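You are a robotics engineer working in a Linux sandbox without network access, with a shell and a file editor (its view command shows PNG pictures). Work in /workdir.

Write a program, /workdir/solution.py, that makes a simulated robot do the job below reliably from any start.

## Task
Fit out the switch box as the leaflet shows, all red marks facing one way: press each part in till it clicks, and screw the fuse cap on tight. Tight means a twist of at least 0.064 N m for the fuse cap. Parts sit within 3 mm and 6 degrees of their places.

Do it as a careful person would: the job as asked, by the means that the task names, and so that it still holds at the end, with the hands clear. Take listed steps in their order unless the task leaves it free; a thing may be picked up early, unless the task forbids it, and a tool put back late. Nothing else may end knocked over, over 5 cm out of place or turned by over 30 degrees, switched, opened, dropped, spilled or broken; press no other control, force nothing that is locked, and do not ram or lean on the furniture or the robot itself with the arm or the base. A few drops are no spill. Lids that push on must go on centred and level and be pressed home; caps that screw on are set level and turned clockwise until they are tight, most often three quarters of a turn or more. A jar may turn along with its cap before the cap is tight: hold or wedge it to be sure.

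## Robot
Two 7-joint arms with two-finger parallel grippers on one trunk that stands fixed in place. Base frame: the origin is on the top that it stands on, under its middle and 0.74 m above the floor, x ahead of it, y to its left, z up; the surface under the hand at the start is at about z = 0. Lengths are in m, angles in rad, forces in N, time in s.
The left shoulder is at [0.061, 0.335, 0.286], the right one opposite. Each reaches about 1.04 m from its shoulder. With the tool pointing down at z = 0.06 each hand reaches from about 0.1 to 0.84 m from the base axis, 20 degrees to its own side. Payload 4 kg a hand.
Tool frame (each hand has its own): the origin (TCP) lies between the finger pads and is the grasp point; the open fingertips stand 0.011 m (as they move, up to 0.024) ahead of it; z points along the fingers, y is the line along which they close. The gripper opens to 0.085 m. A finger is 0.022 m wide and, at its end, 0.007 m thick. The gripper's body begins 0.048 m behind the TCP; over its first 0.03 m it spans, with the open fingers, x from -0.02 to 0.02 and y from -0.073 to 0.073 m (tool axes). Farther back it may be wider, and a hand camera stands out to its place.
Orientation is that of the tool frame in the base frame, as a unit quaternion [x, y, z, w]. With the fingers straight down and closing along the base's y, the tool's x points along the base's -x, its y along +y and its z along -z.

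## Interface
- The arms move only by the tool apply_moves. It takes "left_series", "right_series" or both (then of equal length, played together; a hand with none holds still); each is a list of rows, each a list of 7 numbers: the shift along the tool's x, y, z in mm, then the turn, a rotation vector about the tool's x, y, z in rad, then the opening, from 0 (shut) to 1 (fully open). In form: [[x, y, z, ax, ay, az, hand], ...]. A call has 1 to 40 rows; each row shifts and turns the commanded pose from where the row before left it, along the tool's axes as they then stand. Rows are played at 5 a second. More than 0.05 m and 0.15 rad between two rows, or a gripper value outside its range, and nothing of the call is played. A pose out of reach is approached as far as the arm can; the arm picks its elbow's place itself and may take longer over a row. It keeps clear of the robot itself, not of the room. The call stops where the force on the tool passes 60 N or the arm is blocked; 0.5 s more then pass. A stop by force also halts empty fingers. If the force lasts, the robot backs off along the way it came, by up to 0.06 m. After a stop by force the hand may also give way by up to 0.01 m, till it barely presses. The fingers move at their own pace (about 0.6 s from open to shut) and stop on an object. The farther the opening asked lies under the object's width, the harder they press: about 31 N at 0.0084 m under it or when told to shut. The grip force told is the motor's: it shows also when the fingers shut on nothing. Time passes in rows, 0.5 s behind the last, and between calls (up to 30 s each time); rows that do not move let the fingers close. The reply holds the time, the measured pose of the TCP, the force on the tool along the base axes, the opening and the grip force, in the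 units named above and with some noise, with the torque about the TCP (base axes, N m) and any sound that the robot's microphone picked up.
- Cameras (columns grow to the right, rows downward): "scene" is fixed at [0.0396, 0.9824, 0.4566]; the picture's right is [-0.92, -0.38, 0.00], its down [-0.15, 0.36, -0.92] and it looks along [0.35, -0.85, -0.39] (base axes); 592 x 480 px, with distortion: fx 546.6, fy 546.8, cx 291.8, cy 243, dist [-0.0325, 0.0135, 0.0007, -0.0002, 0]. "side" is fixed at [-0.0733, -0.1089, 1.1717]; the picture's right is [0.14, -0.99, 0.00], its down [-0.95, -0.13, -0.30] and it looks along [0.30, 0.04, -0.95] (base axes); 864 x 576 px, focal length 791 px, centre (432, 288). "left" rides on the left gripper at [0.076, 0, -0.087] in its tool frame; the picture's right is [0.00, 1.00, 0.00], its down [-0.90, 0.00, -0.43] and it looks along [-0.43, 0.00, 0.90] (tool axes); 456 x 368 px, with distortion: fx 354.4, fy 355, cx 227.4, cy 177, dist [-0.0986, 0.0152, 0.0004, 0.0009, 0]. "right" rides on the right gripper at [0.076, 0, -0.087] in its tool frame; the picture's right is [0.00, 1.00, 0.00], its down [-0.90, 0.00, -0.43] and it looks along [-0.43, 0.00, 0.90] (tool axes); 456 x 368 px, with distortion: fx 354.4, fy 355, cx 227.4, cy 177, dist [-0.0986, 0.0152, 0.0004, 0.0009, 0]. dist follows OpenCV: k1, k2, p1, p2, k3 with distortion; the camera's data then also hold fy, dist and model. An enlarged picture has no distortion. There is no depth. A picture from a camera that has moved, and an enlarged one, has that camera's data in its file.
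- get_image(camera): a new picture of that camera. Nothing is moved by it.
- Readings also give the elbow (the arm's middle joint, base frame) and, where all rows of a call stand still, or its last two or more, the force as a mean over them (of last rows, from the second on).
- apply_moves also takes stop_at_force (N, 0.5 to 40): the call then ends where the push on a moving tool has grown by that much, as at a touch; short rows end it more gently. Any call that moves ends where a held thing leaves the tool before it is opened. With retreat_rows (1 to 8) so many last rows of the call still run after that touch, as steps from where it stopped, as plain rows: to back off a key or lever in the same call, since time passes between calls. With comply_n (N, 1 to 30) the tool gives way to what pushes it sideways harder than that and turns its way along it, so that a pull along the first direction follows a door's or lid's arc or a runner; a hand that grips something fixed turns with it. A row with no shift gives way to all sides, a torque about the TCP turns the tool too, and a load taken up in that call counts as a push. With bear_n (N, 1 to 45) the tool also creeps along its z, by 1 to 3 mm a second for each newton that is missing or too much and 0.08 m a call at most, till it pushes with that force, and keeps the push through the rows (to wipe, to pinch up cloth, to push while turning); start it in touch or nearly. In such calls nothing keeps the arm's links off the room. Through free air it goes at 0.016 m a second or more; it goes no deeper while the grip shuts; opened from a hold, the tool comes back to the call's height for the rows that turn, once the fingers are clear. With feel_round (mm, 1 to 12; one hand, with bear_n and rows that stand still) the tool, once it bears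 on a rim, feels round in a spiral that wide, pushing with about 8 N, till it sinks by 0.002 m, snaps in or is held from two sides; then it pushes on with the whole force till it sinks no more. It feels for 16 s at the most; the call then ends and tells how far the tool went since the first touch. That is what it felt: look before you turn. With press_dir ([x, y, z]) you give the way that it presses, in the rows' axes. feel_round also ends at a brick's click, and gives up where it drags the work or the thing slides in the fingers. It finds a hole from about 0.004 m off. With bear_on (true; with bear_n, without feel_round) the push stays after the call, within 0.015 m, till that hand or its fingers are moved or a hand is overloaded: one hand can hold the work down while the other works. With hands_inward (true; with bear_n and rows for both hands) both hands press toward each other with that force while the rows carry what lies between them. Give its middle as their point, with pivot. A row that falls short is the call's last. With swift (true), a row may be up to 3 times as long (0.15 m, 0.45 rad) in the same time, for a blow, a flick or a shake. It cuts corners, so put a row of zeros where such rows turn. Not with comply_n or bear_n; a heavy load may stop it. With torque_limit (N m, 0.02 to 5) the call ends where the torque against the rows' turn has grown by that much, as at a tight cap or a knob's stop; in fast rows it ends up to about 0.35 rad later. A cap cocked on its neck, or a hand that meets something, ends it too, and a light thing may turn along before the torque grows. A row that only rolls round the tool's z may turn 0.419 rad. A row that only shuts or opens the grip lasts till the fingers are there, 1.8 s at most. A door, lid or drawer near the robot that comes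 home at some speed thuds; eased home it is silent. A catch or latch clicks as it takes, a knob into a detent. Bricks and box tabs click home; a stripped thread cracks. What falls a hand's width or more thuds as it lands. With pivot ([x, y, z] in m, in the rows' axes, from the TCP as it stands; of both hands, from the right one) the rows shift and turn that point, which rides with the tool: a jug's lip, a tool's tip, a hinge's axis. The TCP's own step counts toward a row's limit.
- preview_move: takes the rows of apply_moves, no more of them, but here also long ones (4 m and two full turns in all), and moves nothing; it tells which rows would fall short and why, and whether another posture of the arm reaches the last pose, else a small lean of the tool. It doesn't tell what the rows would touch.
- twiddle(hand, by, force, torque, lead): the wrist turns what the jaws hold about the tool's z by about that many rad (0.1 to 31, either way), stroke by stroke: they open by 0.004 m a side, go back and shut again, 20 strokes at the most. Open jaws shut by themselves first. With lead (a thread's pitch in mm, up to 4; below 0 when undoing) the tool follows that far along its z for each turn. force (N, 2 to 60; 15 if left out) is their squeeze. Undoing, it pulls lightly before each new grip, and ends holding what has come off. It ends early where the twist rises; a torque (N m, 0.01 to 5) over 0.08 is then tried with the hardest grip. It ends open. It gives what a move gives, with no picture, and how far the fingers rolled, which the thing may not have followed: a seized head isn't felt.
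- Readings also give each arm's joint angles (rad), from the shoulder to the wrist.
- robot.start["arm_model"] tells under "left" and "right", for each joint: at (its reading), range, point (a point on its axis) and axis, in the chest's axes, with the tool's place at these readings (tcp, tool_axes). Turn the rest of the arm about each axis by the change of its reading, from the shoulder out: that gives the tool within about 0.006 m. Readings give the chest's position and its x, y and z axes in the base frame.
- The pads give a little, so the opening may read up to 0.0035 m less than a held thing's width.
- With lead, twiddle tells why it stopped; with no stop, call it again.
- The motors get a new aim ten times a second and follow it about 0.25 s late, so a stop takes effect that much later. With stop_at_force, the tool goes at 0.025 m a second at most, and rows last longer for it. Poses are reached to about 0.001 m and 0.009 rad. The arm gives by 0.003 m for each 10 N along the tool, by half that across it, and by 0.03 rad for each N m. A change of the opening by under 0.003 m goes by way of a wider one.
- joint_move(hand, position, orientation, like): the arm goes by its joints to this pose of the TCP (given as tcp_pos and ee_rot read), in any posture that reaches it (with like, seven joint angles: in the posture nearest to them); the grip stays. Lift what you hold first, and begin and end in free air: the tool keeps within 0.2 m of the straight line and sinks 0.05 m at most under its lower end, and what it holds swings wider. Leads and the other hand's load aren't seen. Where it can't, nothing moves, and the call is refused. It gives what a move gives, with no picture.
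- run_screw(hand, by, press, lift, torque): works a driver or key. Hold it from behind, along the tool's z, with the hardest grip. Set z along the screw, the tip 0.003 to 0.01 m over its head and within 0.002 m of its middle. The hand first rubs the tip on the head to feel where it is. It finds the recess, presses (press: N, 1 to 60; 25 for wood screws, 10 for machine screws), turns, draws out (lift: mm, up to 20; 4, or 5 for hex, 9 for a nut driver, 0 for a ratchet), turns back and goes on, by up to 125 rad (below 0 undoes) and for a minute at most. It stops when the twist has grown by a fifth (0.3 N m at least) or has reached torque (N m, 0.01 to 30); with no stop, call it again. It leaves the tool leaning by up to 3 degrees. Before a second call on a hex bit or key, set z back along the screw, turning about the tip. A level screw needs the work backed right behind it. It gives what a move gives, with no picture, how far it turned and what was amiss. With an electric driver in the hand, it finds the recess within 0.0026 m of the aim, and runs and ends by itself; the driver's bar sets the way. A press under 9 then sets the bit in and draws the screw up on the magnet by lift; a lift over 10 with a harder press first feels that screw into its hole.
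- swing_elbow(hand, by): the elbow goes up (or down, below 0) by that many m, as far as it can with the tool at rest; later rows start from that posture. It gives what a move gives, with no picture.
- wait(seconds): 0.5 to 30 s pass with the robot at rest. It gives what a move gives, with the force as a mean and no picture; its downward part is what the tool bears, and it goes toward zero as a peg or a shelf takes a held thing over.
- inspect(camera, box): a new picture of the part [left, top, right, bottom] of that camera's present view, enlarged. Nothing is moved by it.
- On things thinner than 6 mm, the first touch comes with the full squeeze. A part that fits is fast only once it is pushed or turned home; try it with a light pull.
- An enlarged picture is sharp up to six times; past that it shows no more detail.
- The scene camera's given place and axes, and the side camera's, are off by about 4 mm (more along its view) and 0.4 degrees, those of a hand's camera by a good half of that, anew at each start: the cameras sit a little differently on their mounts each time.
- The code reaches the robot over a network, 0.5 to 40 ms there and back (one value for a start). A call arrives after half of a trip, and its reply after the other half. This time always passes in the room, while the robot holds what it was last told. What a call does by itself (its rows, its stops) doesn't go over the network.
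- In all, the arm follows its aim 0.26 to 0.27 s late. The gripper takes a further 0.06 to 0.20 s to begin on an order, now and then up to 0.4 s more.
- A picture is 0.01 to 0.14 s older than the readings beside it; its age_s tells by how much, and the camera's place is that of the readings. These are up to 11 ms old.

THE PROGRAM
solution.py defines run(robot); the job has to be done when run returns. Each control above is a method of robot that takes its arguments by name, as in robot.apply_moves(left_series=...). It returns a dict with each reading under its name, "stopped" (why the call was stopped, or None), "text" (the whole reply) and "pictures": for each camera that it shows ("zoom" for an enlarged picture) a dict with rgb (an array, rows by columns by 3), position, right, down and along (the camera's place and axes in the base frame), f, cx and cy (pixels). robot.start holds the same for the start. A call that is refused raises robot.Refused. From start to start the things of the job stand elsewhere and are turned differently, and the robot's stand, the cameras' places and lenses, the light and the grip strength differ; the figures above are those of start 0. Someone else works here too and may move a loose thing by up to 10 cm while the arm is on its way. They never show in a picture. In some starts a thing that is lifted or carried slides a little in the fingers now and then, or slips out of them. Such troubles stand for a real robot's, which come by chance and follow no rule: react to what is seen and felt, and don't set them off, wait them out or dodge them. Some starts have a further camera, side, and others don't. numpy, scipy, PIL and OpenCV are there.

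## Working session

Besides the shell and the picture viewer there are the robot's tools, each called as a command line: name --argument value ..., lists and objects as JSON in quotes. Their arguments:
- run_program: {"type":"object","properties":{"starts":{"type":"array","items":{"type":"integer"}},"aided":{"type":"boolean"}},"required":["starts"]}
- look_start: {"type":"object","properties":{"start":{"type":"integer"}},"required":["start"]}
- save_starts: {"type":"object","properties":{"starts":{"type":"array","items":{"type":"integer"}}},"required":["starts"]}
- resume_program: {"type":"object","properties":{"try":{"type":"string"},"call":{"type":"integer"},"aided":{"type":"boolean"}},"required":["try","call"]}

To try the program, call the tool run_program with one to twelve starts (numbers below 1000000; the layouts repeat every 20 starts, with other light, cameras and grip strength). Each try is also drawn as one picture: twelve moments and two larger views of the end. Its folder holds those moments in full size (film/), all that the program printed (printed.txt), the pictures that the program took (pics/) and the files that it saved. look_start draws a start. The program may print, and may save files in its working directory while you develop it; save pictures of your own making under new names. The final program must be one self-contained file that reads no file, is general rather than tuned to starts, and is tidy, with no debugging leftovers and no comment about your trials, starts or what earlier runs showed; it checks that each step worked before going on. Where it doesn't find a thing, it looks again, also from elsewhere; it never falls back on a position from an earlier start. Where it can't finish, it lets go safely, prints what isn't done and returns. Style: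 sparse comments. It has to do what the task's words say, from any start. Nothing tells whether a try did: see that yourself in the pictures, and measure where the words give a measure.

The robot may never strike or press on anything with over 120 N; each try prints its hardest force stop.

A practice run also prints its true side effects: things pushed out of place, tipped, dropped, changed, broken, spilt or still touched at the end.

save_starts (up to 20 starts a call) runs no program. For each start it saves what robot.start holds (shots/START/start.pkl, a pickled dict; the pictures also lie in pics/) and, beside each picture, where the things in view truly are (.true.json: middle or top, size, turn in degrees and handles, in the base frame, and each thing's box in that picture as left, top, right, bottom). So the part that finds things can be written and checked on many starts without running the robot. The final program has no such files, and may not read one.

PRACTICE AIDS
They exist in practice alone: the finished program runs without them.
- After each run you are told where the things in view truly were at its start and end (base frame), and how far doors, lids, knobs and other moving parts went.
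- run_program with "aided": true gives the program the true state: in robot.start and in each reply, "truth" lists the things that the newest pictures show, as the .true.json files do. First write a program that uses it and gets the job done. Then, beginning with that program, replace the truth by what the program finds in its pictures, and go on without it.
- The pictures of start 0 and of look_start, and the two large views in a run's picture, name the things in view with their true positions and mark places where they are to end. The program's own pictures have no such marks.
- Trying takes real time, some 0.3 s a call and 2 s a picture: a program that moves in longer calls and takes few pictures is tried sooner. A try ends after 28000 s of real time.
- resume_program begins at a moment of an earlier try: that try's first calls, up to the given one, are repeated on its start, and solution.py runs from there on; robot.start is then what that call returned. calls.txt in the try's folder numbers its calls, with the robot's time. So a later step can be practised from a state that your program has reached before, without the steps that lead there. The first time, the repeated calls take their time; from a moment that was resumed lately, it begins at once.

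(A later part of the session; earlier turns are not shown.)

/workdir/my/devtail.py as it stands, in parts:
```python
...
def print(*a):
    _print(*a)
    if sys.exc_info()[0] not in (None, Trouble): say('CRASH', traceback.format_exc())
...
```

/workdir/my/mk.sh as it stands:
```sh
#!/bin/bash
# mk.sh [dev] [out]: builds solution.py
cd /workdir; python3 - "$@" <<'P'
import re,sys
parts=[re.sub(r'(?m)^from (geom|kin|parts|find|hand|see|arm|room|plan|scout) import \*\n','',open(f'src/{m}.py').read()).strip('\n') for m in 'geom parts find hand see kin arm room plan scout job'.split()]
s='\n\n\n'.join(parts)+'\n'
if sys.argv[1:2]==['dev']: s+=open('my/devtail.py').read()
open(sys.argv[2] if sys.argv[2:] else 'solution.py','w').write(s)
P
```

run_program --starts '[151,164,165,166,167,168,169,170,171,175,178]'

```text
start 151: the program ran to its end; ended at 1187 s after 664 calls; force stops 0; side effects: none; picture: runs/043_start151/film.png
truly, at the start (base frame, m): switch box middle [0.403, -0.078, 0.021], turned -92.0 degrees; pilot lamp module middle [0.114, 0.194, 0.017], turned 84.0 degrees; narrow switch module middle [0.13, 0.261, 0.017], turned 106.0 degrees; three-pin socket module middle [0.45, 0.216, 0.019], turned 66.0 degrees; fan regulator module middle [0.247, 0.327, 0.025], turned 23.0 degrees; fuse holder module middle [0.422, 0.142, 0.022], turned 0.0 degrees; narrow switch module middle [0.13, 0.422, 0.017], turned 69.0 degrees; two-pin socket module middle [0.231, 0.026, 0.015], turned 140.0 degrees; wide switch module middle [0.275, 0.227, 0.021], turned 71.0 degrees; trim frame middle [0.365, -0.359, 0.016], turned -87.0 degrees; trim frame middle [0.45, -0.354, 0.016], turned -87.0 degrees; regulator knob middle [0.57, -0.552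, 0.009], turned 49.0 degrees; fuse cap middle [0.289, -0.51, 0.014], turned -59.0 degrees; three-pin adaptor middle [0.47, -0.499, 0.028], turned -89.0 degrees; plug-in night lamp middle [0.235, -0.09, 0.031], turned 115.0 degrees; switch box leaflet middle [0.629, -0.055, 0.133], turned -90.0 degrees
truly, at the end (base frame, m): switch box middle [0.403, -0.077, 0.021], turned -92.0 degrees; pilot lamp module middle [0.439, -0.016, 0.041], turned 88.0 degrees; narrow switch module middle [0.438, -0.041, 0.041], turned -92.0 degrees; three-pin socket module middle [0.437, -0.078, 0.039], turned -92.0 degrees; fan regulator module middle [0.435, -0.128, 0.045], turned -92.0 degrees; fuse holder module middle [0.355, -0.013, 0.042], turned -92.0 degrees; narrow switch module middle [0.354, -0.038, 0.041], turned -92.0 degrees; two-pin socket module middle [0.353, -0.076, 0.039], turned 88.0 degrees; wide switch module middle [0.351, -0.126, 0.041], turned -91.0 degrees; trim frame middle [0.437, -0.078, 0.047], turned 89.0 degrees; trim frame middle [0.353, -0.076, 0.047], turned 88.0 degrees; regulator knob middle [0.435, -0.128, 0.063], turned -92.0 degrees; fuse cap middle [0.355, -0.013, 0.064], turned 23.0 degrees; three-pin adaptor middle [0.437, -0.078, 0.063], turned -92.0 degrees; plug-in night lamp middle [0.353, -0.075, 0.07], turned 88.0 degrees; blue parts tray middle [0.371, 0.24, 0.008], turned -90.0 degrees
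Trying again: the pilot lamp did not come up in the grip.
Trying again: the three-pin socket slipped out of the fingers.
Trying again: the two-pin socket slipped out of the fingers.
The switch box is fitted out.

start 164: the program ran to its end; ended at 846 s after 493 calls; force stops 0; side effects: none; picture: runs/043_start164/film.png
truly, at the start (base frame, m): switch box middle [0.269, 0.028, 0.021], turned 76.0 degrees; pilot lamp module middle [0.32, 0.357, 0.021], turned -32.0 degrees; narrow switch module middle [0.354, 0.235, 0.021], turned 116.0 degrees; three-pin socket module middle [0.413, 0.326, 0.019], turned 157.0 degrees; fan regulator module middle [0.371, 0.43, 0.025], turned -125.0 degrees; fuse holder module middle [0.24, 0.323, 0.022], turned 38.0 degrees; narrow switch module middle [0.674, 0.299, 0.017], turned 68.0 degrees; two-pin socket module middle [0.464, 0.44, 0.019], turned 124.0 degrees; wide switch module middle [0.471, 0.092, 0.017], turned -142.0 degrees; trim frame middle [0.358, -0.241, 0.016], turned -85.0 degrees; trim frame middle [0.443, -0.233, 0.016], turned -85.0 degrees; regulator knob middle [0.419, -0.36, 0.013], turned 71.0 degrees; fuse cap middle [0.205, -0.156, 0.014], turned 88.0 degrees; three-pin adaptor middle [0.297, -0.404, 0.028], turned 74.0 degrees; plug-in night lamp middle [0.216, -0.396, 0.035], turned 99.0 degrees; switch box leaflet middle [0.626, 0.035, 0.133], turned -90.0 degrees
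truly, at the end (base frame, m): switch box middle [0.269, 0.028, 0.021], turned 76.0 degrees; pilot lamp module middle [0.221, -0.024, 0.041], turned -104.0 degrees; narrow switch module middle [0.227, 0.0, 0.041], turned 76.0 degrees; three-pin socket module middle [0.236, 0.037, 0.039], turned 76.0 degrees; fan regulator module middle [0.249, 0.085, 0.045], turned 76.0 degrees; fuse holder module middle [0.303, -0.044, 0.042], turned 76.0 degrees; narrow switch module middle [0.308, -0.02, 0.042], turned 77.0 degrees; two-pin socket module middle [0.318, 0.016, 0.039], turned 76.0 degrees; wide switch module middle [0.33, 0.065, 0.041], turned 76.0 degrees; trim frame middle [0.236, 0.037, 0.047], turned -104.0 degrees; trim frame middle [0.318, 0.016, 0.047], turned -104.0 degrees; regulator knob middle [0.249, 0.085, 0.063], turned 76.0 degrees; fuse cap middle [0.303, -0.044, 0.064], turned 96.0 degrees; three-pin adaptor middle [0.236, 0.037, 0.062], turned 76.0 degrees; plug-in night lamp middle [0.318, 0.017, 0.069], turned 76.0 degrees; blue parts tray middle [0.347, -0.282, 0.012], turned -85.0 degrees
The switch box is fitted out.

start 165: the program ran to its end; ended at 994 s after 571 calls; force stops 0; side effects: none; picture: runs/043_start165/film.png
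truly, at the start (base frame, m): cartridge fuse middle [0.265, -0.334, 0.02], turned -86.0 degrees; switch box middle [0.416, 0.059, 0.021], turned -86.0 degrees; pilot lamp module middle [0.31, 0.32, 0.021], turned 159.0 degrees; narrow switch module middle [0.363, 0.386, 0.021], turned -178.0 degrees; three-pin socket module middle [0.24, 0.309, 0.019], turned 173.0 degrees; fan regulator module middle [0.419, 0.475, 0.025], turned 82.0 degrees; fuse holder module middle [0.239, 0.368, 0.022], turned 75.0 degrees; narrow switch module middle [0.367, 0.267, 0.021], turned 68.0 degrees; two-pin socket module middle [0.256, -0.019, 0.015], turned -62.0 degrees; wide switch module middle [0.448, 0.296, 0.021], turned 11.0 degrees; trim frame middle [0.368, -0.222, 0.016], turned -86.0 degrees; trim frame middle [0.452, -0.217, 0.016], turned -86.0 degrees; regulator knob middle [0.358, -0.506, 0.009], turned -1.0 degrees; fuse cap middle [0.314, -0.335, 0.014], turned 55.0 degrees; three-pin adaptor middle [0.173, -0.382, 0.021], turned -70.0 degrees; plug-in night lamp middle [0.259, -0.083, 0.02], turned -112.0 degrees
truly, at the end (base frame, m): cartridge fuse middle [0.362, 0.118, 0.052], turned -86.0 degrees; switch box middle [0.416, 0.059, 0.021], turned -87.0 degrees; pilot lamp module middle [0.447, 0.123, 0.041], turned 94.0 degrees; narrow switch module middle [0.364, 0.093, 0.041], turned -87.0 degrees; three-pin socket module middle [0.45, 0.061, 0.039], turned -86.0 degrees; fan regulator module middle [0.453, 0.011, 0.045], turned -87.0 degrees; fuse holder module middle [0.362, 0.118, 0.042], turned 93.0 degrees; narrow switch module middle [0.448, 0.098, 0.042], turned -86.0 degrees; two-pin socket module middle [0.366, 0.056, 0.039], turned -87.0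 degrees; wide switch module middle [0.369, 0.006, 0.041], turned -87.0 degrees; trim frame middle [0.45, 0.061, 0.047], turned -87.0 degrees; trim frame middle [0.366, 0.056, 0.047], turned -87.0 degrees; regulator knob middle [0.453, 0.011, 0.063], turned -87.0 degrees; fuse cap middle [0.362, 0.118, 0.065], turned 111.0 degrees; three-pin adaptor middle [0.45, 0.061, 0.063], turned -86.0 degrees; plug-in night lamp middle [0.366, 0.055, 0.069], turned 93.0 degrees
Trying again: the night lamp cannot be fitted as it is held.
The switch box is fitted out.

start 166: the program ran to its end; ended at 1040 s after 620 calls; force stops 0; side effects: none; picture: runs/043_start166/film.png
truly, at the start (base frame, m): cartridge fuse middle [0.276, -0.435, 0.02], turned -90.0 degrees; switch box middle [0.298, -0.067, 0.021], turned -42.0 degrees; pilot lamp module middle [0.297, 0.144, 0.021], turned 18.0 degrees; narrow switch module middle [0.488, 0.333, 0.021], turned -117.0 degrees; three-pin socket module middle [0.386, 0.223, 0.019], turned 7.0 degrees; fan regulator module middle [0.25, 0.217, 0.025], turned 47.0 degrees; fuse holder module middle [0.295, 0.32, 0.022], turned -170.0 degrees; narrow switch module middle [0.398, 0.121, 0.021], turned 40.0 degrees; two-pin socket module middle [0.059, 0.2, 0.015], turned -2.0 degrees; wide switch module middle [0.141, 0.13, 0.017], turned 93.0 degrees; trim frame middle [0.386, -0.33, 0.016], turned -90.0 degrees; trim frame middle [0.471, -0.33, 0.016], turned -90.0 degrees; regulator knob middle [0.605, -0.334, 0.009], turned -147.0 degrees; fuse cap middle [0.228, -0.358, 0.014], turned -102.0 degrees; three-pin adaptor middle [0.168, -0.45, 0.024], turned -65.0 degrees; plug-in night lamp middle [0.467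, -0.511, 0.035], turned -146.0 degrees
truly, at the end (base frame, m): switch box middle [0.299, -0.068, 0.021], turned -42.0 degrees; pilot lamp module middle [0.275, 0.0, 0.041], turned -42.0 degrees; narrow switch module middle [0.237, -0.08, 0.042], turned -41.0 degrees; three-pin socket module middle [0.321, -0.042, 0.039], turned -42.0 degrees; fan regulator module middle [0.358, -0.075, 0.045], turned -42.0 degrees; fuse holder module middle [0.219, -0.063, 0.042], turned -42.0 degrees; narrow switch module middle [0.293, -0.017, 0.041], turned -42.0 degrees; two-pin socket module middle [0.265, -0.105, 0.039], turned -41.0 degrees; wide switch module middle [0.303, -0.138, 0.041], turned -42.0 degrees; trim frame middle [0.321, -0.042, 0.047], turned -42.0 degrees; trim frame middle [0.265, -0.105, 0.047], turned -42.0 degrees; regulator knob middle [0.358, -0.075, 0.063], turned -41.0 degrees; fuse cap middle [0.219, -0.063, 0.065], turned -152.0 degrees; three-pin adaptor middle [0.321, -0.042, 0.062], turned -42.0 degrees; plug-in night lamp middle [0.266, -0.105, 0.069], turned -41.0 degrees; blue parts tray middle [0.371, 0.24, 0.008], turned -90.0 degrees
Trying again: the fingers did not get round the narrow switch.
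The switch box is fitted out.

start 167: the program ran to its end; ended at 937 s after 535 calls; force stops 0; side effects: none; picture: runs/043_start167/film.png
truly, at the start (base frame, m): cartridge fuse middle [0.241, -0.24, 0.02], turned -90.0 degrees; switch box middle [0.368, 0.128, 0.021], turned 14.0 degrees; pilot lamp module middle [0.151, 0.204, 0.017], turned 13.0 degrees; narrow switch module middle [0.266, 0.49, 0.021], turned 0.0 degrees; three-pin socket module middle [0.487, 0.418, 0.019], turned 31.0 degrees; fan regulator module middle [0.34, 0.549, 0.025], turned 90.0 degrees; fuse holder module middle [0.652, 0.421, 0.018], turned 90.0 degrees; narrow switch module middle [0.11, 0.506, 0.017], turned 161.0 degrees; two-pin socket module middle [0.448, 0.521, 0.019], turned 53.0 degrees; wide switch module middle [0.322, 0.454, 0.021], turned 10.0 degrees; trim frame middle [0.35, -0.134, 0.016], turned -90.0 degrees; trim frame middle [0.435, -0.133, 0.016], turned -90.0 degrees; regulator knob middle [0.159, -0.229, 0.009], turned 3.0 degrees; fuse cap middle [0.568, -0.219, 0.01], turned -144.0 degrees; three-pin adaptor middle [0.111, 0.067, 0.024], turned 43.0 degrees; plug-in night lamp middle [0.158, -0.132, 0.031], turned 23.0 degrees
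truly, at the end (base frame, m): cartridge fuse middle [0.319, 0.065, 0.052], turned -69.0 degrees; switch box middle [0.368, 0.128, 0.021], turned 14.0 degrees; pilot lamp module middle [0.299, 0.146, 0.041], turned 14.0 degrees; narrow switch module middle [0.343, 0.07, 0.042], turned 14.0 degrees; three-pin socket module middle [0.36, 0.161, 0.039], turned 13.0 degrees; fan regulator module middle [0.408, 0.173, 0.045], turned 14.0 degrees; fuse holder module middle [0.319, 0.064, 0.042], turned -166.0 degrees; narrow switch module middle [0.324, 0.152, 0.041], turned 14.0 degrees; two-pin socket module middle [0.38, 0.079, 0.039], turned 14.0 degrees; wide switch module middle [0.428, 0.091, 0.041], turned 14.0 degrees; trim frame middle [0.36, 0.161, 0.047], turned 14.0 degrees; trim frame middle [0.38, 0.079, 0.047], turned 14.0 degrees; regulator knob middle [0.408, 0.173, 0.063], turned 14.0 degrees; fuse cap middle [0.319, 0.064, 0.065], turned -116.0 degrees; three-pin adaptor middle [0.36, 0.161, 0.063], turned 13.0 degrees; plug-in night lamp middle [0.38, 0.079, 0.069], turned 14.0 degrees
Trying again: the frame slipped out of the fingers.
The switch box is fitted out.

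start 168: the program ran to its end; ended at 842 s after 481 calls; force stops 0; side effects: none; picture: runs/043_start168/film.png
truly, at the start (base frame, m): switch box middle [0.326, -0.077, 0.021], turned -87.0 degrees; pilot lamp module middle [0.579, 0.203, 0.017], turned -176.0 degrees; narrow switch module middle [0.12, 0.21, 0.017], turned 161.0 degrees; three-pin socket module middle [0.274, 0.362, 0.019], turned 14.0 degrees; fan regulator module middle [0.391, 0.212, 0.025], turned -4.0 degrees; fuse holder module middle [0.326, 0.121, 0.022], turned -8.0 degrees; narrow switch module middle [0.467, 0.338, 0.021], turned -24.0 degrees; two-pin socket module middle [0.276, 0.24, 0.019], turned -150.0 degrees; wide switch module middle [0.487, 0.262, 0.021], turned 169.0 degrees; trim frame middle [0.386, -0.33, 0.016], turned -90.0 degrees; trim frame middle [0.471, -0.33, 0.016], turned -90.0 degrees; regulator knob middle [0.098, -0.216, 0.009], turned 54.0 degrees; fuse cap middle [0.241, -0.243, 0.014], turned 119.0 degrees; three-pin adaptor middle [0.152, -0.005, 0.024], turned 120.0 degrees; plug-in night lamp middle [0.482, -0.173, 0.031], turned 138.0 degrees; switch box leaflet middle [0.626, -0.065, 0.133], turned -90.0 degrees
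truly, at the end (base frame, m): switch box middle [0.326, -0.077, 0.021], turned -87.0 degrees; pilot lamp module middle [0.356, -0.013, 0.041], turned 94.0 degrees; narrow switch module middle [0.274, -0.042, 0.041], turned -87.0 degrees; three-pin socket module middle [0.36, -0.075, 0.039], turned -87.0 degrees; fan regulator module middle [0.362, -0.125, 0.045], turned -87.0 degrees; fuse holder module middle [0.273, -0.017, 0.042], turned -87.0 degrees; narrow switch module middle [0.358, -0.037, 0.041], turned -87.0 degrees; two-pin socket module middle [0.276, -0.079, 0.039], turned -87.0 degrees; wide switch module middle [0.279, -0.129, 0.041], turned -87.0 degrees; trim frame middle [0.36, -0.075, 0.047], turned 93.0 degrees; trim frame middle [0.276, -0.079, 0.047], turned 93.0 degrees; regulator knob middle [0.362, -0.125, 0.063], turned -87.0 degrees; fuse cap middle [0.273, -0.017, 0.064], turned 124.0 degrees; three-pin adaptor middle [0.36, -0.075, 0.063], turned -87.0 degrees; plug-in night lamp middle [0.276, -0.079, 0.069], turned 93.0 degrees; blue parts tray middle [0.371, 0.24, 0.008], turned -90.0 degrees
The switch box is fitted out.

start 169: the program ran to its end; ended at 813 s after 487 calls; force stops 0; side effects: none; picture: runs/043_start169/film.png
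truly, at the start (base frame, m): cartridge fuse middle [0.276, -0.335, 0.02], turned -90.0 degrees; switch box middle [0.266, 0.061, 0.021], turned -84.0 degrees; pilot lamp module middle [0.437, 0.136, 0.017], turned -156.0 degrees; narrow switch module middle [0.251, 0.479, 0.021], turned 91.0 degrees; three-pin socket module middle [0.435, 0.318, 0.019], turned 120.0 degrees; fan regulator module middle [0.389, 0.423, 0.025], turned -89.0 degrees; fuse holder module middle [0.465, -0.015, 0.018], turned 113.0 degrees; narrow switch module middle [0.23, 0.407, 0.021], turned 177.0 degrees; two-pin socket module middle [0.454, 0.43, 0.019], turned -169.0 degrees; wide switch module middle [0.31, 0.26, 0.021], turned -96.0 degrees; trim frame middle [0.386, -0.23, 0.016], turned -90.0 degrees; trim frame middle [0.471, -0.23, 0.016], turned -90.0 degrees; regulator knob middle [0.447, -0.466, 0.009], turned -141.0 degrees; fuse cap middle [0.414, -0.084, 0.01], turned -96.0 degrees; three-pin adaptor middle [0.575, -0.317, 0.024], turned 156.0 degrees; plug-in night lamp middle [0.301, -0.386, 0.035], turned 85.0 degrees
truly, at the end (base frame, m): switch box middle [0.266, 0.061, 0.021], turned -84.0 degrees; pilot lamp module middle [0.294, 0.126, 0.041], turned -84.0 degrees; narrow switch module middle [0.297, 0.101, 0.041], turned -85.0 degrees; three-pin socket module middle [0.3, 0.064, 0.039], turned -85.0 degrees; fan regulator module middle [0.305, 0.014, 0.045], turned -85.0 degrees; fuse holder module middle [0.211, 0.118, 0.042], turned 96.0 degrees; narrow switch module middle [0.213, 0.093, 0.042], turned -85.0 degrees; two-pin socket module middle [0.217, 0.056, 0.039], turned 95.0 degrees; wide switch module middle [0.222, 0.006, 0.041], turned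 -84.0 degrees; trim frame middle [0.3, 0.064, 0.047], turned -84.0 degrees; trim frame middle [0.217, 0.056, 0.047], turned -85.0 degrees; regulator knob middle [0.305, 0.014, 0.063], turned -84.0 degrees; fuse cap middle [0.211, 0.118, 0.064], turned -61.0 degrees; three-pin adaptor middle [0.3, 0.064, 0.062], turned -85.0 degrees; plug-in night lamp middle [0.217, 0.056, 0.069], turned 95.0 degrees; blue parts tray middle [0.371, -0.27, 0.012], turned -90.0 degrees
The switch box is fitted out.

start 170: the program ran to its end; ended at 1337 s after 712 calls; force stops 0; side effects: none; picture: runs/043_start170/film.png
truly, at the start (base frame, m): cartridge fuse middle [0.276, -0.335, 0.02], turned -90.0 degrees; switch box middle [0.246, 0.001, 0.021], turned -178.0 degrees; pilot lamp module middle [0.346, 0.23, 0.021], turned 177.0 degrees; narrow switch module middle [0.202, 0.134, 0.017], turned 72.0 degrees; three-pin socket module middle [0.151, 0.203, 0.015], turned 66.0 degrees; fan regulator module middle [0.438, 0.455, 0.025], turned 141.0 degrees; fuse holder module middle [0.359, 0.413, 0.022], turned 16.0 degrees; narrow switch module middle [0.262, 0.241, 0.021], turned -39.0 degrees; two-pin socket module middle [0.461, 0.126, 0.015], turned -32.0 degrees; wide switch module middle [0.402, 0.222, 0.021], turned 112.0 degrees; trim frame middle [0.386, -0.23, 0.016], turned -90.0 degrees; trim frame middle [0.471, -0.23, 0.016], turned -90.0 degrees; regulator knob middle [0.48, -0.092, 0.009], turned 28.0 degrees; fuse cap middle [0.535, -0.472, 0.01], turned -127.0 degrees; three-pin adaptor middle [0.318, -0.328, 0.028], turned -168.0 degrees; plug-in night lamp middle [0.451, -0.027, 0.031], turned 60.0 degrees
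truly, at the end (base frame, m): cartridge fuse middle [0.308, 0.05, 0.052], turned -19.0 degrees; switch box middle [0.246, 0.0, 0.021], turned -179.0 degrees; pilot lamp module middle [0.309, -0.034, 0.041], turned -179.0 degrees; narrow switch module middle [0.283, 0.05, 0.042], turned -179.0 degrees; three-pin socket module middle [0.246, -0.034, 0.039], turned 180.0 degrees; fan regulator module middle [0.196, -0.035, 0.045], turned -179.0 degrees; fuse holder module middle [0.308, 0.05, 0.042], turned 1.0 degrees; narrow switch module middle [0.284, -0.034, 0.041], turned -180.0 degrees; two-pin socket module middle [0.245, 0.05, 0.039], turned 1.0 degrees; wide switch module middle [0.195, 0.049, 0.041], turned -180.0 degrees; trim frame middle [0.246, -0.034, 0.047], turned -179.0 degrees; trim frame middle [0.245, 0.05, 0.047], turned -180.0 degrees; regulator knob middle [0.196, -0.035, 0.063], turned -179.0 degrees; fuse cap middle [0.308, 0.05, 0.064], turned -54.0 degrees; three-pin adaptor middle [0.246, -0.034, 0.063], turned 180.0 degrees; plug-in night lamp middle [0.246, 0.05, 0.069], turned 1.0 degrees
Trying again: the three-pin socket slipped out of the fingers.
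Trying again: the three-pin socket slipped out of the fingers.
The switch box is fitted out.

start 171: the program ran to its end; ended at 904 s after 512 calls; force stops 0; side effects: none; picture: runs/043_start171/film.png
truly, at the start (base frame, m): switch box middle [0.403, -0.078, 0.021], turned -92.0 degrees; pilot lamp module middle [0.114, 0.194, 0.017], turned 84.0 degrees; narrow switch module middle [0.13, 0.261, 0.017], turned 106.0 degrees; three-pin socket module middle [0.45, 0.216, 0.019], turned 66.0 degrees; fan regulator module middle [0.247, 0.327, 0.025], turned 23.0 degrees; fuse holder module middle [0.422, 0.142, 0.022], turned 0.0 degrees; narrow switch module middle [0.13, 0.422, 0.017], turned 69.0 degrees; two-pin socket module middle [0.231, 0.026, 0.015], turned 140.0 degrees; wide switch module middle [0.275, 0.227, 0.021], turned 71.0 degrees; trim frame middle [0.365, -0.359, 0.016], turned -87.0 degrees; trim frame middle [0.45, -0.354, 0.016], turned -87.0 degrees; regulator knob middle [0.57, -0.552, 0.009], turned 49.0 degrees; fuse cap middle [0.289, -0.51, 0.014], turned -59.0 degrees; three-pin adaptor middle [0.47, -0.499, 0.028], turned -89.0 degrees; plug-in night lamp middle [0.235, -0.09, 0.031], turned 115.0 degrees; switch box leaflet middle [0.629, -0.055, 0.133], turned -90.0 degrees
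truly, at the end (base frame, m): switch box middle [0.404, -0.078, 0.021], turned -92.0 degrees; pilot lamp module middle [0.44, -0.017, 0.041], turned -92.0 degrees; narrow switch module middle [0.44, -0.042, 0.041], turned -92.0 degrees; three-pin socket module middle [0.438, -0.079, 0.039], turned -93.0 degrees; fan regulator module middle [0.436, -0.129, 0.045], turned -93.0 degrees; fuse holder module middle [0.357, -0.014, 0.042], turned -92.0 degrees; narrow switch module middle [0.355, -0.039, 0.041], turned -93.0 degrees; two-pin socket module middle [0.354, -0.076, 0.039], turned 88.0 degrees; wide switch module middle [0.352, -0.126, 0.041], turned -92.0 degrees; trim frame middle [0.438, -0.079, 0.047], turned 88.0 degrees; trim frame middle [0.354, -0.076, 0.047], turned 88.0 degrees; regulator knob middle [0.436, -0.129, 0.063], turned -92.0 degrees; fuse cap middle [0.357, -0.014, 0.064], turned 19.0 degrees; three-pin adaptor middle [0.438, -0.079, 0.063], turned -93.0 degrees; plug-in night lamp middle [0.354, -0.076, 0.069], turned 88.0 degrees; blue parts tray middle [0.371, 0.24, 0.008], turned -90.0 degrees
The switch box is fitted out.

start 175: the program ran to its end; ended at 978 s after 543 calls; force stops 0; side effects: none; picture: runs/043_start175/film.png
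truly, at the start (base frame, m): cartridge fuse middle [0.256, -0.397, 0.02], turned -90.0 degrees; switch box middle [0.348, -0.056, 0.021], turned 3.0 degrees; pilot lamp module middle [0.438, 0.199, 0.021], turned -174.0 degrees; narrow switch module middle [0.563, 0.237, 0.012], turned -2.0 degrees; three-pin socket module middle [0.459, 0.339, 0.019], turned -56.0 degrees; fan regulator module middle [0.363, 0.412, 0.025], turned -21.0 degrees; fuse holder module middle [0.326, 0.274, 0.022], turned 89.0 degrees; narrow switch module middle [0.371, 0.079, 0.017], turned 65.0 degrees; two-pin socket module middle [0.18, 0.407, 0.015], turned -162.0 degrees; wide switch module middle [0.247, 0.27, 0.021], turned -78.0 degrees; trim frame middle [0.366, -0.292, 0.016], turned -90.0 degrees; trim frame middle [0.451, -0.292, 0.016], turned -90.0 degrees; regulator knob middle [0.305, -0.439, 0.013], turned -65.0 degrees; fuse cap middle [0.551, -0.295, 0.01], turned -92.0 degrees; three-pin adaptor middle [0.174, -0.229, 0.024], turned -57.0 degrees; plug-in night lamp middle [0.176, 0.018, 0.031], turned -68.0 degrees
truly, at the end (base frame, m): switch box middle [0.348, -0.056, 0.021], turned 4.0 degrees; pilot lamp module middle [0.283, -0.026, 0.041], turned -177.0 degrees; narrow switch module middle [0.313, -0.109, 0.042], turned 3.0 degrees; three-pin socket module middle [0.346, -0.022, 0.039], turned 3.0 degrees; fan regulator module middle [0.395, -0.019, 0.045], turned 3.0 degrees; fuse holder module middle [0.288, -0.11, 0.042], turned 4.0 degrees; narrow switch module middle [0.308, -0.024, 0.041], turned 3.0 degrees; two-pin socket module middle [0.351, -0.106, 0.039], turned -177.0 degrees; wide switch module middle [0.401, -0.103, 0.041], turned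 4.0 degrees; trim frame middle [0.346, -0.022, 0.047], turned -177.0 degrees; trim frame middle [0.351, -0.106, 0.047], turned -176.0 degrees; regulator knob middle [0.395, -0.019, 0.063], turned 3.0 degrees; fuse cap middle [0.288, -0.11, 0.064], turned 15.0 degrees; three-pin adaptor middle [0.346, -0.022, 0.062], turned 3.0 degrees; plug-in night lamp middle [0.351, -0.106, 0.069], turned 3.0 degrees; blue parts tray middle [0.371, 0.29, 0.008], turned -90.0 degrees
The switch box is fitted out.

start 178: the program ran to its end; ended at 1472 s after 1046 calls; force stops 0; side effects: none; picture: runs/043_start178/film.png
truly, at the start (base frame, m): switch box middle [0.237, -0.251, 0.021], turned 5.0 degrees; pilot lamp module middle [0.217, -0.119, 0.017], turned -75.0 degrees; narrow switch module middle [0.209, 0.28, 0.012], turned -104.0 degrees; three-pin socket module middle [0.378, 0.083, 0.019], turned -51.0 degrees; fan regulator module middle [0.36, 0.185, 0.025], turned 99.0 degrees; fuse holder module middle [0.11, -0.096, 0.018], turned -15.0 degrees; narrow switch module middle [0.312, 0.275, 0.017], turned 25.0 degrees; two-pin socket module middle [0.134, 0.006, 0.015], turned 85.0 degrees; wide switch module middle [0.086, 0.166, 0.017], turned 87.0 degrees; trim frame middle [0.336, -0.48, 0.016], turned -90.0 degrees; trim frame middle [0.421, -0.48, 0.016], turned -90.0 degrees; regulator knob middle [0.276, -0.571, 0.013], turned 167.0 degrees; fuse cap middle [0.199, -0.629, 0.014], turned -34.0 degrees; three-pin adaptor middle [0.262, -0.504, 0.03], turned 157.0 degrees; plug-in night lamp middle [0.332, -0.751, 0.031], turned -172.0 degrees; switch box leaflet middle [0.576, -0.215, 0.133], turned -90.0 degrees
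truly, at the end (base frame, m): cartridge fuse middle [0.169, -0.308, 0.052], turned 60.0 degrees; switch box middle [0.228, -0.254, 0.021], turned 3.0 degrees; pilot lamp module middle [0.164, -0.223, 0.041], turned 3.0 degrees; narrow switch module middle [0.194, -0.305, 0.042], turned 3.0 degrees; three-pin socket module middle [0.227, -0.22, 0.039], turned 2.0 degrees; fan regulator module middle [0.277, -0.217, 0.045], turned 3.0 degrees; fuse holder module middle [0.169, -0.307, 0.042], turned -177.0 degrees; narrow switch module middle [0.189, -0.222, 0.041], turned 2.0 degrees; two-pin socket module middle [0.231, -0.304, 0.039], turned -177.0 degrees; wide switch module middle [0.281, -0.301, 0.041], turned 2.0 degrees; trim frame middle [0.227, -0.22, 0.047], turned -177.0 degrees; trim frame middle [0.231, -0.304, 0.047], turned 3.0 degrees; regulator knob middle [0.276, -0.571, 0.013], turned 167.0 degrees; fuse cap middle [0.199, -0.629, 0.014], turned -34.0 degrees; three-pin adaptor middle [0.261, -0.503, 0.03], turned 158.0 degrees; plug-in night lamp middle [0.332, -0.751, 0.031], turned -172.0 degrees
Trying again: the fuse holder cannot be fitted as it is held.
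Trying again: the fuse holder cannot be fitted as it is held.
Trying again: the fuse holder cannot be fitted as it is held.
Trying again: the fuse holder slipped out of the fingers.
Trying again: the fuse holder cannot be fitted as it is held.
Trying again: the narrow switch slipped out of the fingers.
Trying again: the frame slipped out of the fingers.
Trying again: the frame slipped out of the fingers.
Trying again: no clear way.
Trying again: no clear way.
Trying again: no clear way.
Trying again: no clear way.
Trying again: no clear way.
Trying again: no clear way.
Trying again: no clear way.
Trying again: no clear way.
Trying again: no clear way.
Trying again: no clear way.
Trying again: no clear way.
Trying again: no clear way.
Trying again: no clear way.
Trying again: no clear way.
Trying again: no clear way.
Trying again: no clear way.
Trying again: no clear way.
Trying again: no clear way.
Trying again: no clear way.
Trying again: no clear way.
Trying again: no clear way.
Trying again: no clear way.
Trying again: no clear way.
Trying again: no clear way.
Trying again: no clear way.
Trying again: no clear way.
Trying again: no clear way.
Trying again: no clear way.
Trying again: no clear way.
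Trying again: no clear way.
Stopped: too many tries.
Not done: knob, fuse cap, adaptor, night lamp, tightening the fuse cap.
```

```bash
cd /workdir; cmp solution.py my/sol_v14_plain.py && echo same; python3 - <<'P'
L=[l.split() for l in open('/workdir/runs/043_start178/calls.txt')]
s=''
for l in L:
    n=int(l[0]); t=float(l[1])
    s+={'inspect':'i','joint_move':'J','apply_moves':'a'}.get(l[3],'?')+('!' if len(l)>4 else '')
    if n%50==0: s+=f'[{n}:{t:.0f}]\n'
print(s)
P
tail -30 runs/043_start178/calls.txt | cut -c1-200; ls runs/043_start178/film; ls runs | grep -E "start(18|38|58|78|98|118|138|158|178)$"
```

```text
same
aaJiJiJiJiJiJiJiJiJiJiJJiJiJiJiJiJiJJJiJiJJiJiJiJJ[50:127]
iiiiiiJiiiJiiiJiiJiiiiJiiiiJiiiiJJJiiJJiiiJiiJJiia[100:209]
JaaaaJiJiJaaaaaaaiaJiiaJaaaaJiJiJaaaaaaaaiaJiiaJaa[150:281]
aaJiJiJaaaaaaiaJiiaJaaaaJiJiJaaaaaaiaJiiaJaaaaJJaa[200:362]
aaaJiiaJaaaaJJaaaaaJiiaJaaaaJJaaaaaJiiaJaaaaaJiiii[250:454]
iJiiJJiiJJiiaJaaaaJJJaaaaaJJiiiiiiJiiJJJiiaJaaaaJJ[300:555]
JaaaaaJiiaJaaaaJJaaaaaJiiaJaaaaJiJiJaaaaaaaiJJJJJi[350:658]
iaJaaaaJaaJiiJiiJJiiaJaaaaJJJJaaaaJJJJiiaJaaaaJiJi[400:770]
JaaaaaaaiaJiiaJaaaaJJaaaaaJiiaJaaaaJiJiJaaaaaaiaJJ[450:859]
iiaJaaaaJiJiJaaaaaaiaJJJJiiaJaaaaJiJiJaaaaaaiaJJii[500:932]
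aJaaaaJiJaaaJiJiiJiJiJiJiJJiJiJiiiJiiJJiiaJaaaaaJJ[550:1031]
iiiJJiiJJiiaJaaaaJJJaaaaaJJJiiaJaaaaJJiJiJaaaaaaiJ[600:1132]
JJiiaJaaaaJiJiJaaaaaiaJJJJJJJJJJJJJJJJJJJJJJJJJJJJ[650:1215]
JJJJJJJJJJJJJJJJJJJJJJJJJJJJJJJJJJJJJJJJJJJJJJJJJJ[700:1283]
JJJJJJJJJJJJJJJJJJJJJJJJJJJJJJJJJJJJJJJJJJJJJJJJJJ[750:1352]
JJJJJJJJJJJJJJJJJJJJJJJJJJJJJJJJJJJJJJJJJJJJJJJJJJ[800:1421]
JJJJJJJJJJJJJJJJJJJJJJJJJJJJJJJJJJ
805 1427.8 s joint_move
806 1429.3 s joint_move
807 1430.7 s joint_move
808 1432.1 s joint_move
809 1433.6 s joint_move
810 1435.0 s joint_move
811 1436.4 s joint_move
812 1437.4 s joint_move
813 1438.9 s joint_move
814 1440.3 s joint_move
815 1441.7 s joint_move
816 1443.2 s joint_move
817 1444.6 s joint_move
818 1446.0 s joint_move
819 1447.1 s joint_move
820 1448.5 s joint_move
821 1450.0 s joint_move
822 1451.4 s joint_move
823 1452.8 s joint_move
824 1454.2 s joint_move
825 1455.7 s joint_move
826 1456.7 s joint_move
827 1458.1 s joint_move
828 1459.6 s joint_move
829 1461.0 s joint_move
830 1462.4 s joint_move
831 1463.9 s joint_move
832 1465.3 s joint_move
833 1470.9 s joint_move
834 1471.9 s joint_move
00_0s.png
01_56s.png
02_104s.png
03_164s.png
04_234s.png
05_326s.png
06_502s.png
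07_702s.png
08_915s.png
09_1079s.png
10_1262s.png
11_1472s.png
019_start38
028_start78
029_start98
037_start118
039_start138
041_start158
043_start178
```

View /workdir/runs/043_start178/film.png

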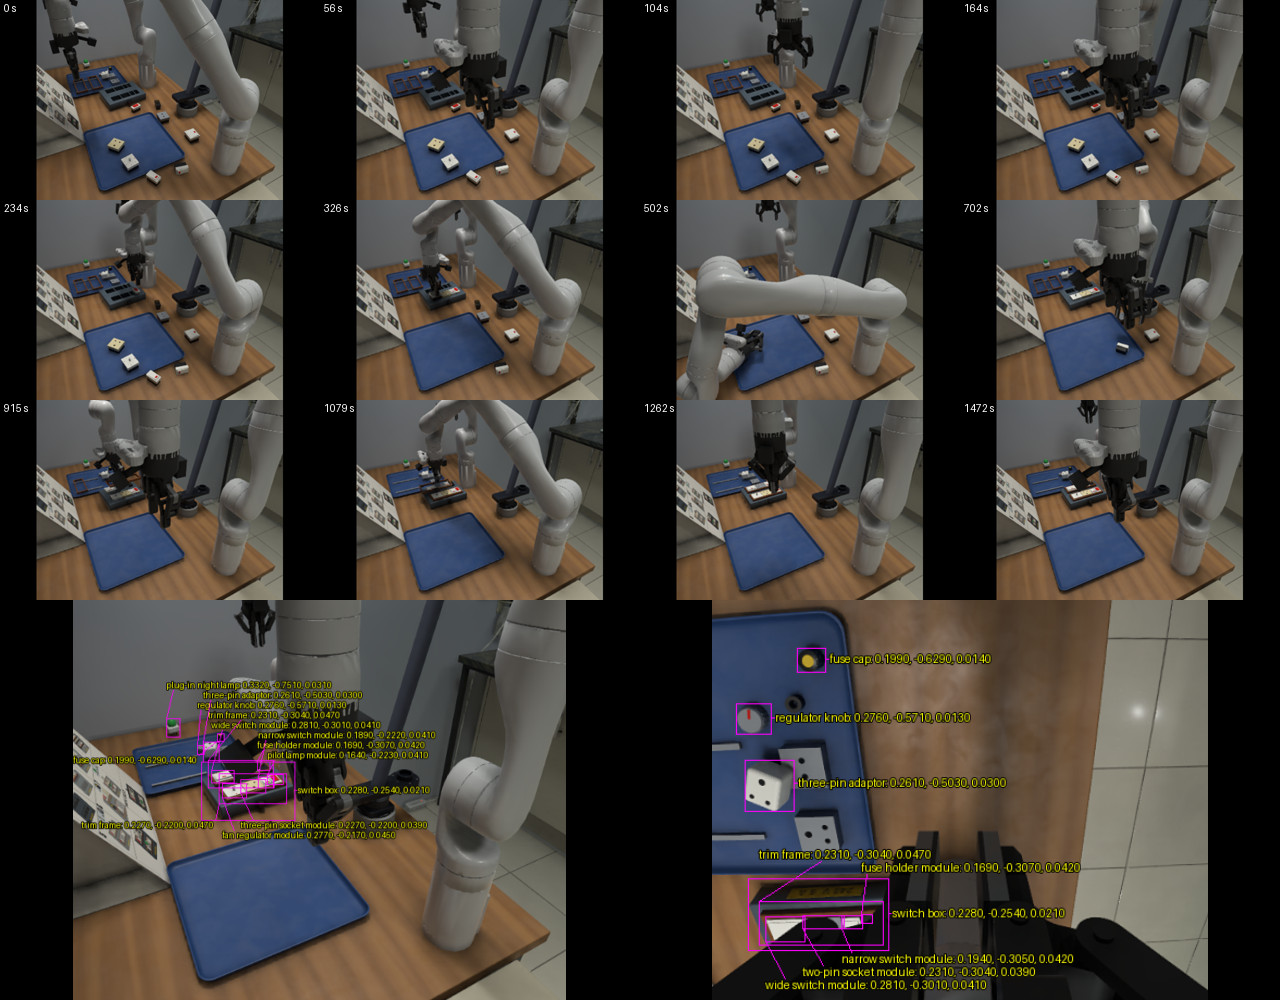

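```bash
cd /workdir; grep -h REFUSED runs/*/log.txt | cut -c13-220 | sed -E 's/[0-9]+\.[0-9]+/N/g' | sort | uniq -c | sort -rn | head; for r in 039_start138 041_start158; do echo == $r; grep -E "REFUSED|TROUBLE|PRESS|TIGHT|twidd|table" runs/$r/log.txt | cut -c1-260; done; cat my/replay.py; cat my/state.py; ls my/states
```

```text
    233 REFUSED joint_move it found no way there; nothing moved
== 039_start138
  48  114.8 table [-104. -848.  692.  428.] | leaflet [ 481.7 -216.5    0. ] yaw -89.7 tilt 0.0 | box [ 237.1 -258.2   -0.2] yaw 5.2 tilt 0.0 | tray [319.4  90.4  -0.2] yaw 89.9 tilt 0.0 | tray [ 322.7 -520.5    0. ] yaw 90.1 tilt 0.0 | rack [ 320.8 -522.9    
 403  706.0 PRESS fuse
 476  833.4 TIGHTEN
 484  860.4    twidd l  [ 179.6 -306.3   87.3] F [0.7, 0.5, 0.9] gap 0.0324 fingers rolled: 2.007 / strokes: 3
 487  878.2    twidd l  [ 179.3 -306.3   87.5] F [-0.3, 0.9, 0.0] gap 0.0329 fingers rolled: 2.007 / strokes: 3
 490  895.9    twidd l  [ 179.9 -306.4   87.4] F [0.2, 0.1, -0.1] gap 0.0329 fingers rolled: 2.007 / strokes: 3
 493  913.7    twidd l  [ 179.  -306.3   86.8] F [-0.2, 0.8, 0.5] gap 0.0335 fingers rolled: 2.007 / strokes: 3
 496  931.4    twidd l  [ 179.1 -306.8   87.1] F [-1.0, 0.3, 0.3] gap 0.0328 fingers rolled: 2.007 / strokes: 3
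 499  949.2    twidd l  [ 178.7 -306.7   87. ] F [-0.3, -0.4, -0.6] gap 0.0328 fingers rolled: 2.007 / strokes: 3
 502  964.0    twidd l  [ 180.2 -306.    87.2] F [-0.7, 0.2, -0.7] gap 0.0324 fingers rolled: 0.367 / strokes: 2 / stopped: the twist at the wrist rose to the torque asked for
== 041_start158
  48  112.0 table [-104. -848.  692.  428.] | leaflet [ 491.1 -222.3    0. ] yaw -89.3 tilt 0.0 | box [ 237.2 -259.4   -0. ] yaw 5.3 tilt 0.0 | tray [319.4  89.7  -0.1] yaw 90.1 tilt 0.0 | tray [ 322.7 -520.    -0.1] yaw 90.1 tilt 0.0 | rack [ 322.5 -522.2    
 202  360.0 TROUBLE the fuse holder cannot be fitted as it is held
 430  758.2 PRESS fuse
 451  799.0 TROUBLE the knob did not come up in the grip
 524  907.8 TIGHTEN
 532  934.4    twidd l  [ 179.5 -306.4   87.6] F [0.5, -0.5, -0.4] gap 0.0326 fingers rolled: 1.902 / strokes: 3
 535  952.2    twidd l  [ 180.  -306.3   87.6] F [0.0, 0.3, 0.0] gap 0.033 fingers rolled: 1.902 / strokes: 3
 538  970.0    twidd l  [ 179.8 -306.6   87.4] F [-0.6, 0.7, 0.3] gap 0.033 fingers rolled: 1.902 / strokes: 3
 541  987.7    twidd l  [ 179.1 -306.6   87. ] F [-0.5, 0.0, -0.9] gap 0.033 fingers rolled: 1.902 / strokes: 3
 544 1005.1    twidd l  [ 179.5 -306.6   87.2] F [-0.3, -1.0, 0.2] gap 0.033 fingers rolled: 1.902 / strokes: 3
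 547 1022.8    twidd l  [ 179.3 -306.6   87.2] F [0.7, -0.9, 0.2] gap 0.0323 fingers rolled: 1.902 / strokes: 3
 550 1040.0    twidd l  [ 179.4 -306.9   87.5] F [-0.2, 0.0, -0.2] gap 0.0329 fingers rolled: 1.169 / strokes: 3 / stopped: the twist at the wrist rose to the torque asked for
# replay.py RUN [from-call]: runs the present source against a recorded try, up to the first call that differs
import sys,pickle,subprocess,cv2,numpy as np,glob,os
class Diverged(BaseException): pass
class Replay:
    replay=True
    class Refused(Exception): pass
    def __init__(s,run,loose=False,stop=None):
        s.dir=f'/workdir/runs/{run}'; s.start,s.calls=pickle.load(open(s.dir+'/rec.pkl','rb')); s.files=sorted(glob.glob(s.dir+'/pics/*_zoom.png'),key=lambda f:int(f.split('/')[-1].split('_')[0])); s.k=0; s.i=0; s.loose=loose; s.stop=stop
    def __getattr__(s,name):
        def call(**k):
            if s.i>=len(s.calls) or s.i==s.stop: raise Diverged('end')
            n,kk,r=s.calls[s.i]; s.i+=1
            if n!=name or (name=='joint_move' and np.abs(np.subtract(k['position'],kk['position'])).max()>0.02): raise Diverged(f'call {s.i}: {name} vs {n}')
            if isinstance(r,str): raise s.Refused(r)
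            r=dict(r)
            if name=='inspect':
                p=r['pictures']['zoom']; rgb=cv2.imread(s.files[s.k])[:,:,::-1].copy(); s.k+=1; assert int(rgb.sum())==p['rgb']; r['pictures']={'zoom':dict(p,rgb=rgb)}
            return r
        return call
def program(path=None):
    if not path: path=f'/tmp/dev_{os.getpid()}.py'; subprocess.run(['/workdir/my/mk.sh','dev',path])
    g={'__name__':'sol'}; exec(compile(open(path).read(),path,'exec'),g); return g
def until(run,stop,g=None):
    "replays up to call `stop`; gives the program's globals and the job"
    os.environ['DEV_RUN']=run; g=g or program(); jobs=[]; g['wrap'](g['Job'],'__init__',lambda s,r:jobs.append(s))
    try: g['run'](Replay(run,stop=stop))
    except Diverged as e: print('stopped:',e)
    return g,jobs[0]
if __name__=='__main__':
    g,job=until(sys.argv[1],int(sys.argv[3]) if sys.argv[3:] else None)
    print('\n'.join(l for l in g['LOG'] if int(l[:4])>=int((sys.argv+[0])[2])))
# state.py RUN [solution]: replays a try and saves the job's state before each late part (and the frames) for resume_program
import sys,pickle,os
sys.path.insert(0,'/workdir/my')
from replay import *
run=sys.argv[1]; os.environ['DEV_RUN']=run; g=program(sys.argv[2] if sys.argv[2:] else None); seen=set()
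def dump(job):
    n=len(job.todo); R=g['REC']
    if n in seen or n not in (15,7,5,4): return
    seen.add(n); room=job.room
    st=dict(run=run,n=R.n,t=R.t,start={k:v for k,v in R.start.items() if k!='truth'},readings={k:v for k,v in room.readings.items() if k not in('pictures','truth')},table=room.table,
        things=[(t.kind,t.T,t.fit,t.sure) for t in room.things],arms=[(a.mount,a.gain,a.home,a.aim,a.opening) for a in room.arms],active=room.arms.index(room.active),
        fitted=[tuple(s) for s in job.fitted],wanted=dict(job.scout.wanted))
    k=max(i for i,c in enumerate(R.calls) if c[0]!='inspect' and not isinstance(c[2],str))+1
    pickle.dump(st,open(f'/workdir/my/states/{run}_{n}.pkl','wb')); print(run,'todo',n,'call',k,'t',R.t,flush=True)
    if n==4: raise Diverged('done')
g['wrap'](g['Job'],'fit',dump)
try: g['run'](Replay(run,stop=620))
except Diverged as e: print(run,'stopped:',e)
029_start81_15.pkl
029_start81_4.pkl
029_start81_5.pkl
029_start81_7.pkl
029_start98_15.pkl
029_start98_4.pkl
029_start98_5.pkl
029_start98_7.pkl
030_start1002_15.pkl
030_start1002_5.pkl
030_start1002_7.pkl
030_start1007_15.pkl
030_start1007_4.pkl
030_start1007_5.pkl
030_start1007_7.pkl
030_start1013_15.pkl
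030_start1016_15.pkl
030_start1016_5.pkl
030_start1016_7.pkl
```

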